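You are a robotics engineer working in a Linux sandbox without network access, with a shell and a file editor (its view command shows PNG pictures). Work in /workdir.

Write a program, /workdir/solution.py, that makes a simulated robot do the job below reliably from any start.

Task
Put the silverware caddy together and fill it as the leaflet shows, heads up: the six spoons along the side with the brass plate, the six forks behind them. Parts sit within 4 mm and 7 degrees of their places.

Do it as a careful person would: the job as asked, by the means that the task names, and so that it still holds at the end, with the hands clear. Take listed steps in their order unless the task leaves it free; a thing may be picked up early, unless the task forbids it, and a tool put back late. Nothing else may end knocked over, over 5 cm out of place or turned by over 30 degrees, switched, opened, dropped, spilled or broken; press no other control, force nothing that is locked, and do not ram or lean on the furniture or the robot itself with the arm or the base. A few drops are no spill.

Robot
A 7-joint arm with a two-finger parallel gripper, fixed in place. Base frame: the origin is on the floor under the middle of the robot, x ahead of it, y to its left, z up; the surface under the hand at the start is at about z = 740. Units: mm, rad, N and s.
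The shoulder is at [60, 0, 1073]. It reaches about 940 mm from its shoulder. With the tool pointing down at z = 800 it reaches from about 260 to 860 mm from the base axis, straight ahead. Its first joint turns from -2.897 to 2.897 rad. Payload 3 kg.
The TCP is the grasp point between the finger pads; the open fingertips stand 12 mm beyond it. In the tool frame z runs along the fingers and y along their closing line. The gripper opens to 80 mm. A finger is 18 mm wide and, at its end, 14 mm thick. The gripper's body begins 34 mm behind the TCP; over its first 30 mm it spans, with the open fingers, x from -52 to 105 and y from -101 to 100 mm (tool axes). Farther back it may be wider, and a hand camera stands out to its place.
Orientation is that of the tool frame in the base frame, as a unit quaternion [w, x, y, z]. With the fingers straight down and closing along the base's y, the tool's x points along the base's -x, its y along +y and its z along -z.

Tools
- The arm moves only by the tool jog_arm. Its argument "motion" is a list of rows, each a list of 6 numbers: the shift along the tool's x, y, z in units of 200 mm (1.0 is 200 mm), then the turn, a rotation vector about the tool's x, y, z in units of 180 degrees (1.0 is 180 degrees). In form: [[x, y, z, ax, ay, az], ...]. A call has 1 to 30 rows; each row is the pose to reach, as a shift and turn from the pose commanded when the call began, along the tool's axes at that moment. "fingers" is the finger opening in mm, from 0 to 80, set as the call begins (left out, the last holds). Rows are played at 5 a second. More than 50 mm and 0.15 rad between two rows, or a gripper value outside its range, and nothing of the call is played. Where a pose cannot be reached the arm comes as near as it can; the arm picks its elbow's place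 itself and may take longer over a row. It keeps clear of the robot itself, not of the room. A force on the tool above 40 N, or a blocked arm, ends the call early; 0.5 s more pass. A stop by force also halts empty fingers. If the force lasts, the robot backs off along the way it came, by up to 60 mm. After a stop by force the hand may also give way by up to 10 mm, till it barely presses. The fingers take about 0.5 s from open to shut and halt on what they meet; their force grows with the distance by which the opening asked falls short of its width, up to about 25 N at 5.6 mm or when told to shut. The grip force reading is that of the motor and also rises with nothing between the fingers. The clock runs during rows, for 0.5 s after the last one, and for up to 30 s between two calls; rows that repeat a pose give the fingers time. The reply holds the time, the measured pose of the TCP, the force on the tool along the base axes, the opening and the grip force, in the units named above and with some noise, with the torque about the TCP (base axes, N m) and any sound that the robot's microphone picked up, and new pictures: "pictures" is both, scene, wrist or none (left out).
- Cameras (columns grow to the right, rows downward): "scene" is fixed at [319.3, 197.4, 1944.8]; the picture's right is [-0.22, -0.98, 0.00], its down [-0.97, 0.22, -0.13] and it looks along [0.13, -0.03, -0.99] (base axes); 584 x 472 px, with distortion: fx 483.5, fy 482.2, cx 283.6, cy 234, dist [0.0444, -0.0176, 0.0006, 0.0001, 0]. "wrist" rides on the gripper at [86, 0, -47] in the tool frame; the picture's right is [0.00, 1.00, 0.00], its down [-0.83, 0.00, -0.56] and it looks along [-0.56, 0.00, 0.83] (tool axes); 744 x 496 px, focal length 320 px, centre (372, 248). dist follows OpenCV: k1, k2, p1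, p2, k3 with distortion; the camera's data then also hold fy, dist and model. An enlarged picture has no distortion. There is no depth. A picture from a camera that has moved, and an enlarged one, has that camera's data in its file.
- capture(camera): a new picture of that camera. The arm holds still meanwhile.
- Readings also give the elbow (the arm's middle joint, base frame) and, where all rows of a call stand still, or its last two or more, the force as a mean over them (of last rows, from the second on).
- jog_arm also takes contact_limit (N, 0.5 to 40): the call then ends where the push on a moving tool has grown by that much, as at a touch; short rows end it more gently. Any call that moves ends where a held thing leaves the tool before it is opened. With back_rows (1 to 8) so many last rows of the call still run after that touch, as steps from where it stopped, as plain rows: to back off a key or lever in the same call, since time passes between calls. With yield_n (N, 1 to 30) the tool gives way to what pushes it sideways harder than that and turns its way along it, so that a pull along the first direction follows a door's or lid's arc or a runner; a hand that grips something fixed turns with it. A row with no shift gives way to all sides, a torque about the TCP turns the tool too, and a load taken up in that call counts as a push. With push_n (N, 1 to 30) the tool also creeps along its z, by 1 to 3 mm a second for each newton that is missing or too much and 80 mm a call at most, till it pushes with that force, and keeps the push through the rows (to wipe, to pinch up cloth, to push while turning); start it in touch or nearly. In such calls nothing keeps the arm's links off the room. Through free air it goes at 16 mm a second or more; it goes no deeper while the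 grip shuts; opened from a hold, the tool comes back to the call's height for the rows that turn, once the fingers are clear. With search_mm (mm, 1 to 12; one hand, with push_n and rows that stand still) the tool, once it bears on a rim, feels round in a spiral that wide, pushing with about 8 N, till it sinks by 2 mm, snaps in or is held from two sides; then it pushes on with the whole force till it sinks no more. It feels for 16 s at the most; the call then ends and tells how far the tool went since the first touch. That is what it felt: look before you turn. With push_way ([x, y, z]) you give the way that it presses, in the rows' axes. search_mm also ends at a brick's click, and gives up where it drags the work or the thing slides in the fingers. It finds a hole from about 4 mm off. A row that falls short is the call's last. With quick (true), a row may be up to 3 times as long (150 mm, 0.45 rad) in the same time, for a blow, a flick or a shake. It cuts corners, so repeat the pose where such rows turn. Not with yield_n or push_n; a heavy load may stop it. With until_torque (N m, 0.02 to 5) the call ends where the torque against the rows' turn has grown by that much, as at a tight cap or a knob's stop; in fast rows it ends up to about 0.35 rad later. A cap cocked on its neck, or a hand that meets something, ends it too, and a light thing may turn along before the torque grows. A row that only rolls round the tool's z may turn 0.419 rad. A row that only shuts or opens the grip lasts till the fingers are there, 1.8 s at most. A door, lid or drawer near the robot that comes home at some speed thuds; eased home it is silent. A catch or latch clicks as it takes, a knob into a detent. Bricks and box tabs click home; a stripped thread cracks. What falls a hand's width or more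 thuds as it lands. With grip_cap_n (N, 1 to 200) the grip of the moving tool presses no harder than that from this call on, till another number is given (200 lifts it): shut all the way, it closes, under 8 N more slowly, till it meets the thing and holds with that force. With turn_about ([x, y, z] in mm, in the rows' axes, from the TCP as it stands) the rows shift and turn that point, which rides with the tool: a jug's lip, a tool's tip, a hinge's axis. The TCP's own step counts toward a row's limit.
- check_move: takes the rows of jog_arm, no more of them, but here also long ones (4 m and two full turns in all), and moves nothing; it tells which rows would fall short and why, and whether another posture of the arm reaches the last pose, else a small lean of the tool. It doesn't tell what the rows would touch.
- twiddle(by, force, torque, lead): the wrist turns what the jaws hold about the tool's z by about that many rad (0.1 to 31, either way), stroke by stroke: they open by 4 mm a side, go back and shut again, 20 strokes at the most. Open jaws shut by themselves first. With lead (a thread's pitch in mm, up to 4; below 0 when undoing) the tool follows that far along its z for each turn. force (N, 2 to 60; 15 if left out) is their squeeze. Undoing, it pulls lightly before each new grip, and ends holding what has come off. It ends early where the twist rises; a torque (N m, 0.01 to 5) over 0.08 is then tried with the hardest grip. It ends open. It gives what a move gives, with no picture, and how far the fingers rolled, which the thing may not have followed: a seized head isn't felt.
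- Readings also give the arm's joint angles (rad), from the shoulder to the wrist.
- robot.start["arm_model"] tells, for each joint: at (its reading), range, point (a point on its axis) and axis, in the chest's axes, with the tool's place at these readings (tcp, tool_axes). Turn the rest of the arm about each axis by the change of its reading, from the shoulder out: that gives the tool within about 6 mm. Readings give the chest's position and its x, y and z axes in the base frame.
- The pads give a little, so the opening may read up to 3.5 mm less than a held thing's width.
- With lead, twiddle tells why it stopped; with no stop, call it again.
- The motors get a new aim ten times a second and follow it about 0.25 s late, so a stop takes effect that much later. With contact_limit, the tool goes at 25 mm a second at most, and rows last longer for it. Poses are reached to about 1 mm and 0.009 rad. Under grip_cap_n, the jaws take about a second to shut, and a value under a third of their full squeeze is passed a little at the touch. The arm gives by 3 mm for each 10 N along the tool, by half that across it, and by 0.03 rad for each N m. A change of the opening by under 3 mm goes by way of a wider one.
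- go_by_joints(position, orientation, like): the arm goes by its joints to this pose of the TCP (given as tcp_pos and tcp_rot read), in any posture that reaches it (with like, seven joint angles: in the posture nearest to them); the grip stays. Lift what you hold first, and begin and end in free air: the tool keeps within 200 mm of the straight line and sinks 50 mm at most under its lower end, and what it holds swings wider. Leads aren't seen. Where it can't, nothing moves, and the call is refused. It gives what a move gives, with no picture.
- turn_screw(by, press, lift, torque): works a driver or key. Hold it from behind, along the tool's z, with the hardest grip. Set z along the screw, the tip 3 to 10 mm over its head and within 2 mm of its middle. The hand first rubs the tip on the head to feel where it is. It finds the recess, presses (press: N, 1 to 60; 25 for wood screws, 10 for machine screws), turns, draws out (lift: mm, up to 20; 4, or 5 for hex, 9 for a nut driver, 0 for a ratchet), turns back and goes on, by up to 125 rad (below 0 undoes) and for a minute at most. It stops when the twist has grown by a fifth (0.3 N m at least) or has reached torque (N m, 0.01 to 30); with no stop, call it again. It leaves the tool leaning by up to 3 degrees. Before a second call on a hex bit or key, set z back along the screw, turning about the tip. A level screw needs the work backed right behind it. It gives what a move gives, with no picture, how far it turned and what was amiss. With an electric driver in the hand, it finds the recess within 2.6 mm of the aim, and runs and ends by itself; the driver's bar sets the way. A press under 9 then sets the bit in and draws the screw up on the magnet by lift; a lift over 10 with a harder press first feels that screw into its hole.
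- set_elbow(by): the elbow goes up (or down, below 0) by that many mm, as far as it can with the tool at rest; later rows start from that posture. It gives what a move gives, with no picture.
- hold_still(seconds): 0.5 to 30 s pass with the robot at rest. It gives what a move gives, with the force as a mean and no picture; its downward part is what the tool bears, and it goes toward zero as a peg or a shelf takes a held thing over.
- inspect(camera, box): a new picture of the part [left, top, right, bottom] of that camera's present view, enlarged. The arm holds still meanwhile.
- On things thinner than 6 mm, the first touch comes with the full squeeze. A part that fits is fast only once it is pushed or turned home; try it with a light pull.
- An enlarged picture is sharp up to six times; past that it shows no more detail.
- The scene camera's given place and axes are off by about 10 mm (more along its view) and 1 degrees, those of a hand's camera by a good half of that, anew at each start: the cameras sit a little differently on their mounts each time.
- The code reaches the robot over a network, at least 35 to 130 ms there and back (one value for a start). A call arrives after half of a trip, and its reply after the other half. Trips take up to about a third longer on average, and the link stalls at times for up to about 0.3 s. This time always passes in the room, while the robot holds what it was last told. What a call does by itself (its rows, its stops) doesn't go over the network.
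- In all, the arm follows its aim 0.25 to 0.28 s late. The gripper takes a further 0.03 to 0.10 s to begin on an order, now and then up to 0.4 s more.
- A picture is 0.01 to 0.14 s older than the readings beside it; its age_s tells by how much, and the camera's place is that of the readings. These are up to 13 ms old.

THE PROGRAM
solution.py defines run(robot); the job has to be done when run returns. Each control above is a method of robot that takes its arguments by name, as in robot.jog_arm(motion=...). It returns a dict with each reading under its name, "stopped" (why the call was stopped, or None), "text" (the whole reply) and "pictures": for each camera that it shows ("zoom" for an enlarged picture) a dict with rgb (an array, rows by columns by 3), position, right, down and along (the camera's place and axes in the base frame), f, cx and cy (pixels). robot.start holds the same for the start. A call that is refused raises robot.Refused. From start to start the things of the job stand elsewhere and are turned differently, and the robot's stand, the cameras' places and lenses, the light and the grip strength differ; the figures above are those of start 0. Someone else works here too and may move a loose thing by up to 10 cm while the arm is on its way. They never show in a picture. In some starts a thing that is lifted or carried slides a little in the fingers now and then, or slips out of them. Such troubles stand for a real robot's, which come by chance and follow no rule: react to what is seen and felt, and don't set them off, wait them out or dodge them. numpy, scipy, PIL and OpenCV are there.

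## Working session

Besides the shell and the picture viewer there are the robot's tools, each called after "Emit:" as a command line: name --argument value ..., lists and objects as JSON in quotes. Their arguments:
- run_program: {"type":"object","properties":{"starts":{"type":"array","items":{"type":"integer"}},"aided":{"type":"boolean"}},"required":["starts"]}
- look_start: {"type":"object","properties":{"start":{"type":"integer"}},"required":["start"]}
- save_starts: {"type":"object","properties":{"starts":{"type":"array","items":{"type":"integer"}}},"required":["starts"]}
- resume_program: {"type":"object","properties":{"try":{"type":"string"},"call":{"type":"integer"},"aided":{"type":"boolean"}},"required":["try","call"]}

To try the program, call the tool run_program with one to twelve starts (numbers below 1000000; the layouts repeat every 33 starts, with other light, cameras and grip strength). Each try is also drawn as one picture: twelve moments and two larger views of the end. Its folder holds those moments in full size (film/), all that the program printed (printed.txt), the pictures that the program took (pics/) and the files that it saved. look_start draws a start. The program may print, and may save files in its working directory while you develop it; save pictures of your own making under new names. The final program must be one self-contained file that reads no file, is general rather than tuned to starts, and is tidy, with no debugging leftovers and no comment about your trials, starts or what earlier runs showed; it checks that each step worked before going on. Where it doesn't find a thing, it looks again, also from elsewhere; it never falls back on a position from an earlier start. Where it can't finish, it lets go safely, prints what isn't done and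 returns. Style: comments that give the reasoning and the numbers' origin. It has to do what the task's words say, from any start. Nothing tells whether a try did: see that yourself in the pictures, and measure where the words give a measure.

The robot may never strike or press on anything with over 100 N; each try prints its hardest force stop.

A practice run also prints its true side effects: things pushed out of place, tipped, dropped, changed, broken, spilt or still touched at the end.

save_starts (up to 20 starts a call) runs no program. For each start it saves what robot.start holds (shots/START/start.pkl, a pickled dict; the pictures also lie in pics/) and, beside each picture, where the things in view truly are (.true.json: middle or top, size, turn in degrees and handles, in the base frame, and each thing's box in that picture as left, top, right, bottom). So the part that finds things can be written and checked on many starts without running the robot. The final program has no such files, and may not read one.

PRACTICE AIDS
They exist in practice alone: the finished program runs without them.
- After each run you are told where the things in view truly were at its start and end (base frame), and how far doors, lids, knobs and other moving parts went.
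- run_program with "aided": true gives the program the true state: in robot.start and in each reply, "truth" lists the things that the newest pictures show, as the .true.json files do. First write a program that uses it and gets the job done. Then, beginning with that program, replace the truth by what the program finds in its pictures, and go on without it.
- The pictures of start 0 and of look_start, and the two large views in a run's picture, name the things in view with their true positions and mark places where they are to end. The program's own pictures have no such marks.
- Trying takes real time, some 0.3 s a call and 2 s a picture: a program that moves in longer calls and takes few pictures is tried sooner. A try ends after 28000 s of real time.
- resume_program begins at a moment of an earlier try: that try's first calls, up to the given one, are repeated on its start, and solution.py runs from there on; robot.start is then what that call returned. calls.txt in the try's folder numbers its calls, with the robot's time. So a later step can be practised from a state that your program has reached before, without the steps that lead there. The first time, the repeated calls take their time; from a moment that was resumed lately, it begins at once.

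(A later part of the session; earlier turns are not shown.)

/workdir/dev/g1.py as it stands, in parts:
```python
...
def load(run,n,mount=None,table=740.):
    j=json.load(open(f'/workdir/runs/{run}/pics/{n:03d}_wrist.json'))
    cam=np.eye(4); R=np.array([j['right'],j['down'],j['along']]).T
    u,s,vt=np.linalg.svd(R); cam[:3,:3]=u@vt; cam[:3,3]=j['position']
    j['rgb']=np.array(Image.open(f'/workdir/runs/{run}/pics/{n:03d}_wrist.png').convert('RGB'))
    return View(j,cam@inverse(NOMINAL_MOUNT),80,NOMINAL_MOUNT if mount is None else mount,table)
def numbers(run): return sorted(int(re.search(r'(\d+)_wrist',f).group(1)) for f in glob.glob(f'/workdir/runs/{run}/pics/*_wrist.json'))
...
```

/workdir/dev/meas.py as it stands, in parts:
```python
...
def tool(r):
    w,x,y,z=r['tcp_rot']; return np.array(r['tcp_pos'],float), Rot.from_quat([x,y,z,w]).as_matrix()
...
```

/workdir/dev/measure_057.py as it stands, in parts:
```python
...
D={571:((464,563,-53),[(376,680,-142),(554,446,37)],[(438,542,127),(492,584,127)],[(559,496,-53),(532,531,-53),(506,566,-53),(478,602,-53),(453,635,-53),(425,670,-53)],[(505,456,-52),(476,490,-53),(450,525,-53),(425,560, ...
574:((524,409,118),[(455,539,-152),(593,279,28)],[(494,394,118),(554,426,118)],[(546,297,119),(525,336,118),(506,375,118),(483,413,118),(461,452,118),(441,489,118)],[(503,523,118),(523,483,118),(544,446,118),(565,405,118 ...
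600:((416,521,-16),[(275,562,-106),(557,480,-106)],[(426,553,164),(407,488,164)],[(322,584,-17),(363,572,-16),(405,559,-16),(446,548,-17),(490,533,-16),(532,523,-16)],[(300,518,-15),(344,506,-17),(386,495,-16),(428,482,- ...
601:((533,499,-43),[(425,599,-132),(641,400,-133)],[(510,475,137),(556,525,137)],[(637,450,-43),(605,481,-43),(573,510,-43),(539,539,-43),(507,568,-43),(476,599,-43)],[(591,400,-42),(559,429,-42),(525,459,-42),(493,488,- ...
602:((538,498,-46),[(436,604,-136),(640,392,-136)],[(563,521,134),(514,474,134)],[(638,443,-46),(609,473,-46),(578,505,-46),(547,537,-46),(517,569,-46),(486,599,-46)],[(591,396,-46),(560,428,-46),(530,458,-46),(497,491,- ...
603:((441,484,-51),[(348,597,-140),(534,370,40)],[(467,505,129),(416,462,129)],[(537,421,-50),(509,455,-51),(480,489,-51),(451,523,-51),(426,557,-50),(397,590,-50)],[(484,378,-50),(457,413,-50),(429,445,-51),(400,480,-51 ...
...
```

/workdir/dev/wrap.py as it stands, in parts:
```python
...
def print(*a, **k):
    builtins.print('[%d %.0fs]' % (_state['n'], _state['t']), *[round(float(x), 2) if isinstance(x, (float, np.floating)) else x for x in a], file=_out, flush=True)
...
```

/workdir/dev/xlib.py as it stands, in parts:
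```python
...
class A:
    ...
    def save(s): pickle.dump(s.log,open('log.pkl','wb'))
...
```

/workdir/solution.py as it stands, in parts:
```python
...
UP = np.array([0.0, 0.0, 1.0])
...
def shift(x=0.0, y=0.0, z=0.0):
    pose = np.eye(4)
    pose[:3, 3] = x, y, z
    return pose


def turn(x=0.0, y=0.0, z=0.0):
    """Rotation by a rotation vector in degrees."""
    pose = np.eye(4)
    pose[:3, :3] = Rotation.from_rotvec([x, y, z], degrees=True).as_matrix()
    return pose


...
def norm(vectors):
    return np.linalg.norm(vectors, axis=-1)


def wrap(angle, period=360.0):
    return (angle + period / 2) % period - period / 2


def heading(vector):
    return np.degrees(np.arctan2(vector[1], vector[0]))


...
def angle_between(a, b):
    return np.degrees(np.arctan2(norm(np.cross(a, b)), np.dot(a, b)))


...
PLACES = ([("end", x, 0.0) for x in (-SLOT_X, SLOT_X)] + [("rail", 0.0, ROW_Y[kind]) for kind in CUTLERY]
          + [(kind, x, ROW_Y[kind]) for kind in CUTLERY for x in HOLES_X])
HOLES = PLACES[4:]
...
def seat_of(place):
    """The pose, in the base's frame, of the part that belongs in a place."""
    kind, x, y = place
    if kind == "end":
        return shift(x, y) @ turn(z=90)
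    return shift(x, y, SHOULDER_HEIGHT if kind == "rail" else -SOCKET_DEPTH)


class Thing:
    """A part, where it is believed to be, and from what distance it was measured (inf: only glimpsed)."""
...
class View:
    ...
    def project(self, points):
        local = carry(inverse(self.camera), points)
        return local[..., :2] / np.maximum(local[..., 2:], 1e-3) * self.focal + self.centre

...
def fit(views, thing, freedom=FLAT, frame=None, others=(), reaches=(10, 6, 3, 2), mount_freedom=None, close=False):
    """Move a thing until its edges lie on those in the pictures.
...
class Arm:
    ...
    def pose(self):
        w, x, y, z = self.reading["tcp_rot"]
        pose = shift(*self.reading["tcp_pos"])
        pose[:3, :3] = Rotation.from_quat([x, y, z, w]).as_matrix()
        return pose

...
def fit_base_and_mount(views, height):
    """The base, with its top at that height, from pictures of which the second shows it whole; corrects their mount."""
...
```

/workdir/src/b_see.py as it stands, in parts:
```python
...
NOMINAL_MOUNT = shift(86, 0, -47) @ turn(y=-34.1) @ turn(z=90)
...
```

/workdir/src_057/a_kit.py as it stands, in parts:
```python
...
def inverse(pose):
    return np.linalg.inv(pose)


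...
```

View /workdir/dev/ends_057.png

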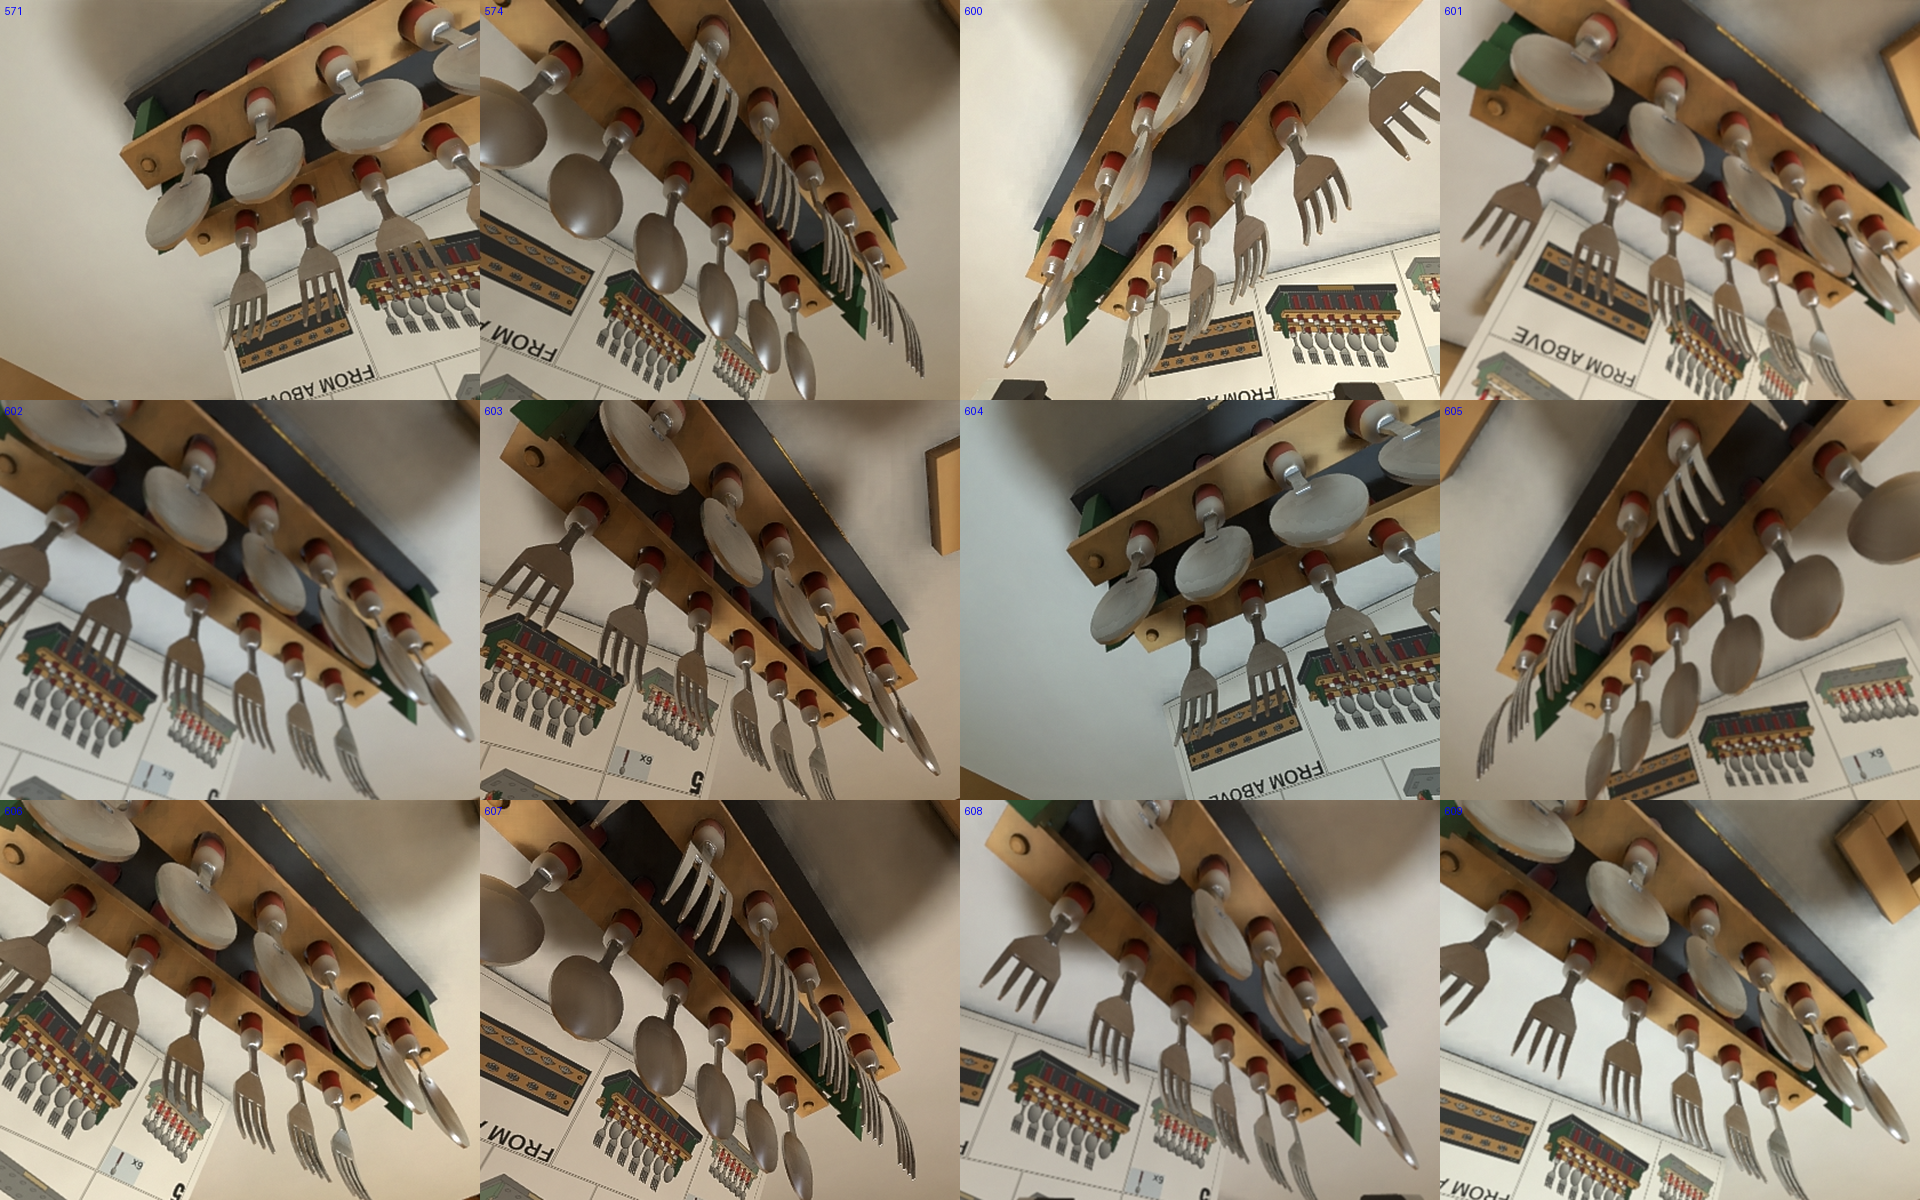

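```bash
cd /workdir && cat > dev/h6.py <<'E'
exec(open('/workdir/dev/g1.py').read().split("if __name__")[0])
from PIL import ImageDraw
exec(open('/workdir/dev/measure_057.py').read().split("exec(")[0])
M=Image.new('RGB',(4*480,3*400))
for i,(s,(b,_,_,_,spoons)) in enumerate(D.items()):
    run=f'057_start{s}'; N=numbers(run); lean={n:angle_between(load(run,n).tool[:3,2],-UP) for n in N[:14]}
    cal=[N[k:k+5] for k in range(9) if np.allclose([lean[n] for n in N[k:k+5]],[0,14,0,4,12],atol=1)][-1]
    views=[load(run,n) for n in cal]; base=Thing('base',shift(b[0],b[1],766)@turn(z=b[2]))
    fit(views, base, (20, 20, 0, 0, 0, 3), reaches=(14, 10, 8, 6, 4, 3, 2, 2), mount_freedom=(10, 10, 10, 1, 1, 1)); mount=views[0].mount
    hole=max([h for h in HOLES if h[0]=='spoon'],key=lambda h:norm(np.array(spoons)[:,:2]-(base.pose@seat_of(h))[:2,3]).min())
    piece=Thing('spoon',base.pose@seat_of(hole)); others=[base]+[Thing(p[0],base.pose@seat_of(p)) for p in PLACES if p!=hole]
    vs=[]
    for n in N[::-1]:
        v=load(run,n,mount)
        if abs(angle_between(v.tool[:3,2],-UP)-10)>1: break
        vs.append(v)
    g=Thing('spoon',piece.pose); share,_=fit(vs,g,(1,1,2,1.5,1.5,5),piece.pose@shift(z=45),others,(8,6,4,3,2),close=True)
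    print(s,hole,len(vs),'share %.2f off %.1f mm, lean %.1f, turn %.1f'%(share,norm(g.middle-piece.middle),angle_between(g.pose[:3,2],UP),wrap(heading(g.pose[:3,0])-b[2])))
    v=vs[-1]; c=v.project(piece.middle).astype(int)
    im=Image.fromarray(v.rgb.astype(np.uint8)).crop((c[0]-180,c[1]-130,c[0]+180,c[1]+170)).resize((480,400),Image.LANCZOS); ImageDraw.Draw(im).text((5,5),str(s),fill=(0,0,255)); M.paste(im,(i%4*480,i//4*400))
M.save('/workdir/dev/sixth_057.png')
E
python3 dev/h6.py; md5sum solution.py
```

```text
571 ('spoon', -110.0, -34.0) 4 share 0.69 off 7.0 mm, lean 2.1, turn -0.4
574 ('spoon', -110.0, -34.0) 4 share 0.81 off 2.4 mm, lean 0.9, turn -0.5
600 ('spoon', 110.0, -34.0) 4 share 0.81 off 2.1 mm, lean 0.2, turn 0.1
601 ('spoon', -110.0, -34.0) 3 share 0.72 off 1.5 mm, lean 0.3, turn -1.1
602 ('spoon', -110.0, -34.0) 3 share 0.82 off 2.0 mm, lean 0.2, turn -1.7
603 ('spoon', -110.0, -34.0) 3 share 0.83 off 1.1 mm, lean 0.2, turn -0.3
604 ('spoon', -110.0, -34.0) 4 share 0.81 off 1.6 mm, lean 0.1, turn -0.5
605 ('spoon', 110.0, -34.0) 6 share 0.80 off 1.9 mm, lean 0.1, turn -1.2
606 ('spoon', -110.0, -34.0) 3 share 0.81 off 2.1 mm, lean 0.2, turn -1.3
607 ('spoon', -110.0, -34.0) 4 share 0.86 off 2.0 mm, lean 0.6, turn -2.0
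608 ('spoon', -110.0, -34.0) 3 share 0.83 off 1.7 mm, lean 0.3, turn -1.8
609 ('spoon', -110.0, -34.0) 3 share 0.82 off 2.6 mm, lean 0.3, turn -0.9
873ad851fc85b14b565c18613a46fb47  solution.py
```

View /workdir/dev/sixth_057.png

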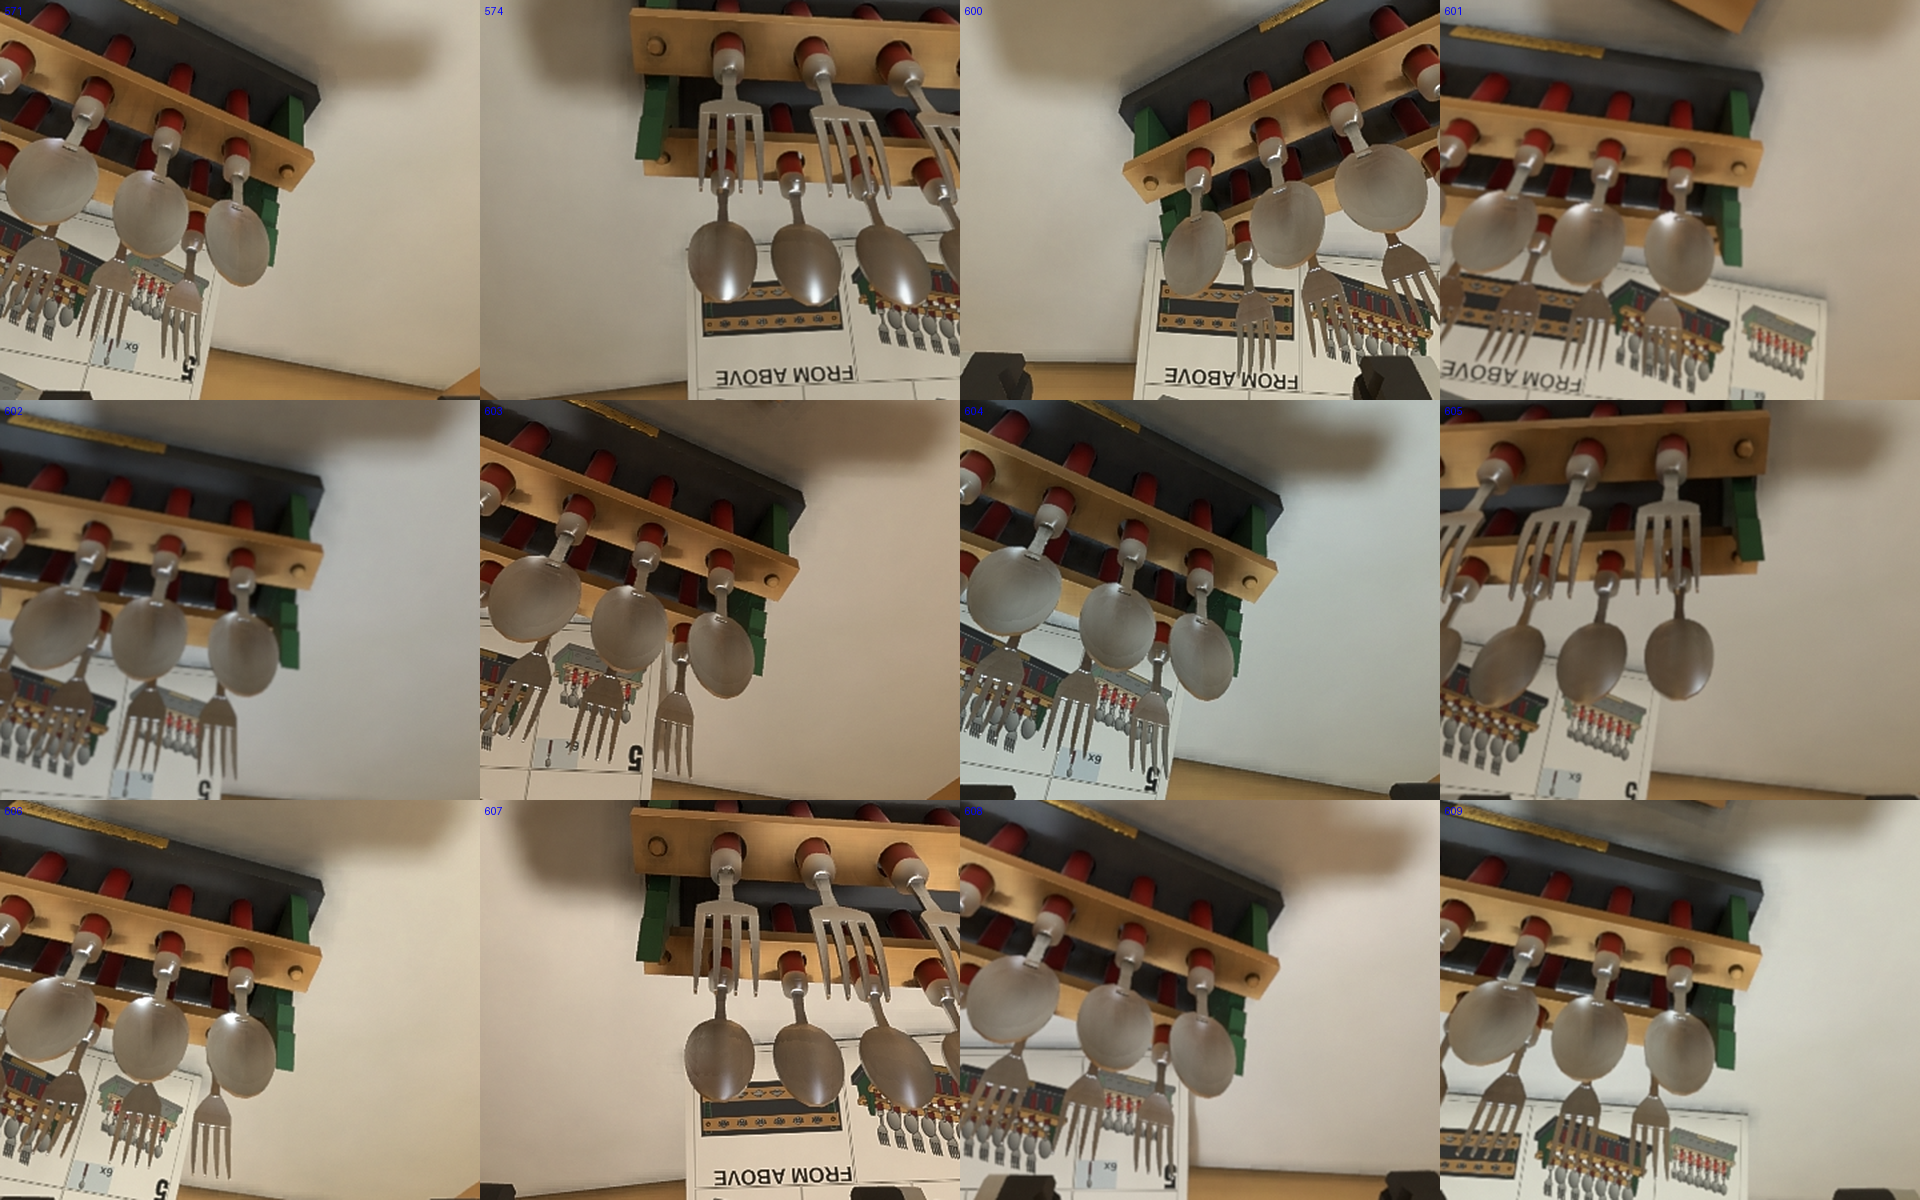

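```bash
cd /workdir && python3 - <<'E'
s=open('dev/h6.py').read()
s=s[:s.index("    g=Thing('spoon',piece.pose)")].replace("enumerate(D.items())","enumerate(list(D.items())[:1])")+'''    print(cal,base.pose[:3,3],(inverse(NOMINAL_MOUNT)@mount)[:3,3])
    for h in [h for h in HOLES if h[0]=='spoon']:
        piece=Thing('spoon',base.pose@seat_of(h)); others=[base]+[Thing(p[0],base.pose@seat_of(p)) for p in PLACES if p!=h]
        for reaches in ((8,6,4,3,2),(4,3,2,2)):
            g=Thing('spoon',piece.pose); share,n=fit(vs,g,(1,1,2,1.5,1.5,5),piece.pose@shift(z=45),others,reaches,close=True)
            print(h,reaches,round(share,2),n,g.middle-piece.middle,g.middle,round(angle_between(g.pose[:3,2],UP),1))
    print(spoons)
'''
exec(s)
E
```

```text
[5, 7, 8, 10, 11] [451.21 567.14 766.  ] [  4.97 -18.06  -8.53]
('spoon', -110.0, -34.0) (8, 6, 4, 3, 2) 0.69 378 [-0.89 -6.89  0.15] [356.55 627.06 846.38] 2.1
('spoon', -110.0, -34.0) (4, 3, 2, 2) 0.68 373 [-0.8  -6.34 -0.  ] [356.65 627.61 846.23] 2.2
('spoon', -66.0, -34.0) (8, 6, 4, 3, 2) 0.57 372 [ 0.1  -6.23 -1.04] [384.24 592.75 845.19] 0.7
('spoon', -66.0, -34.0) (4, 3, 2, 2) 0.34 357 [0.13 0.24 1.37] [384.26 599.22 847.6 ] 1.0
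('spoon', -22.0, -34.0) (8, 6, 4, 3, 2) 0.41 441 [-0.13 -4.81 -1.34] [410.71 559.19 844.89] 0.2
('spoon', -22.0, -34.0) (4, 3, 2, 2) 0.39 427 [ 1.36 -0.69 -4.96] [412.2  563.31 841.27] 2.7
('spoon', 22.0, -34.0) (8, 6, 4, 3, 2) 0.27 496 [-1.01 -2.43 -1.13] [436.51 526.6  845.1 ] 2.9
('spoon', 22.0, -34.0) (4, 3, 2, 2) 0.29 449 [1.37 0.26 0.87] [438.89 529.28 847.1 ] 0.4
('spoon', 66.0, -34.0) (8, 6, 4, 3, 2) 0.37 452 [ 2.55 -2.32 -7.63] [466.78 491.73 838.6 ] 2.6
('spoon', 66.0, -34.0) (4, 3, 2, 2) 0.25 463 [ 2.45  0.09 -1.66] [466.67 494.14 844.57] 0.8
('spoon', 110.0, -34.0) (8, 6, 4, 3, 2) 0.33 455 [-1.83 -3.61  0.21] [489.09 455.46 846.44] 0.8
('spoon', 110.0, -34.0) (4, 3, 2, 2) 0.21 443 [-0.67 -2.16  0.85] [490.25 456.91 847.08] 1.2
[(505, 456, -52), (476, 490, -53), (450, 525, -53), (425, 560, -53), (398, 594, -53)]
```

```bash
cd /workdir && python3 - <<'E'
s=open('dev/h6.py').read()
s=s[:s.index("    g=Thing('spoon',piece.pose)")].replace("enumerate(D.items())","enumerate(list(D.items())[:1])")
s=s.replace("fit(views, base, (20, 20, 0, 0, 0, 3), reaches=(14, 10, 8, 6, 4, 3, 2, 2), mount_freedom=(10, 10, 10, 1, 1, 1));","base=fit_base_and_mount(views,766); base.pose=base.pose@turn(z=180*(abs(wrap(heading(base.pose[:3,0])-b[2]))>90));")
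s+='''    for h in [h for h in HOLES if h[0]=='spoon']:
        piece=Thing('spoon',base.pose@seat_of(h)); others=[base]+[Thing(p[0],base.pose@seat_of(p)) for p in PLACES if p!=h]
        g=Thing('spoon',piece.pose); share,n=fit(vs,g,(1,1,2,1.5,1.5,5),piece.pose@shift(z=45),others,(8,6,4,3,2),close=True)
        print(h,round(share,2),'off',round(norm(g.middle-piece.middle),1),g.middle,round(angle_between(g.pose[:3,2],UP),1),round(wrap(heading(g.pose[:3,0])-b[2]),1))
    print(spoons[::-1])
'''
exec(s)
E
cmp solution.py runs/057_start609/solution.py && echo "solution.py is the tried one"
```

```text
calib [0. 0. 0.] 0.66 0.28 [467.14 577.42 766.  ] 127.00843500638335
calib [12.  0.  0.] 0.66 0.28 [467.15 577.42 766.  ] 127.00902334568568
calib [ 6.   10.39  0.  ] 0.66 0.28 [467.15 577.43 766.  ] 127.00839361364899
calib [-6.   10.39  0.  ] 0.66 0.28 [467.14 577.44 766.  ] 127.0063505502704
calib [-12.   0.   0.] 0.66 0.13 [452.16 578.26 766.  ] 127.2385869113898
calib [ -6.   -10.39   0.  ] 0.9 0.79 [464.86 563.48 766.  ] 127.23089246159832
('spoon', -110.0, -34.0) 0.83 off 1.3 [370.71 629.85 847.28] 0.2 0.0
('spoon', -66.0, -34.0) 0.82 off 1.5 [397.84 595.   847.62] 0.1 0.7
('spoon', -22.0, -34.0) 0.74 off 1.7 [425.42 560.58 847.62] 0.1 -0.2
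('spoon', 22.0, -34.0) 0.83 off 1.5 [450.55 524.98 847.6 ] 0.0 0.6
('spoon', 66.0, -34.0) 0.82 off 1.8 [476.69 490.1  847.7 ] 0.2 0.5
('spoon', 110.0, -34.0) 0.81 off 1.6 [504.71 456.14 847.52] 0.7 1.8
[(398, 594, -53), (425, 560, -53), (450, 525, -53), (476, 490, -53), (505, 456, -52)]
solution.py is the tried one
```

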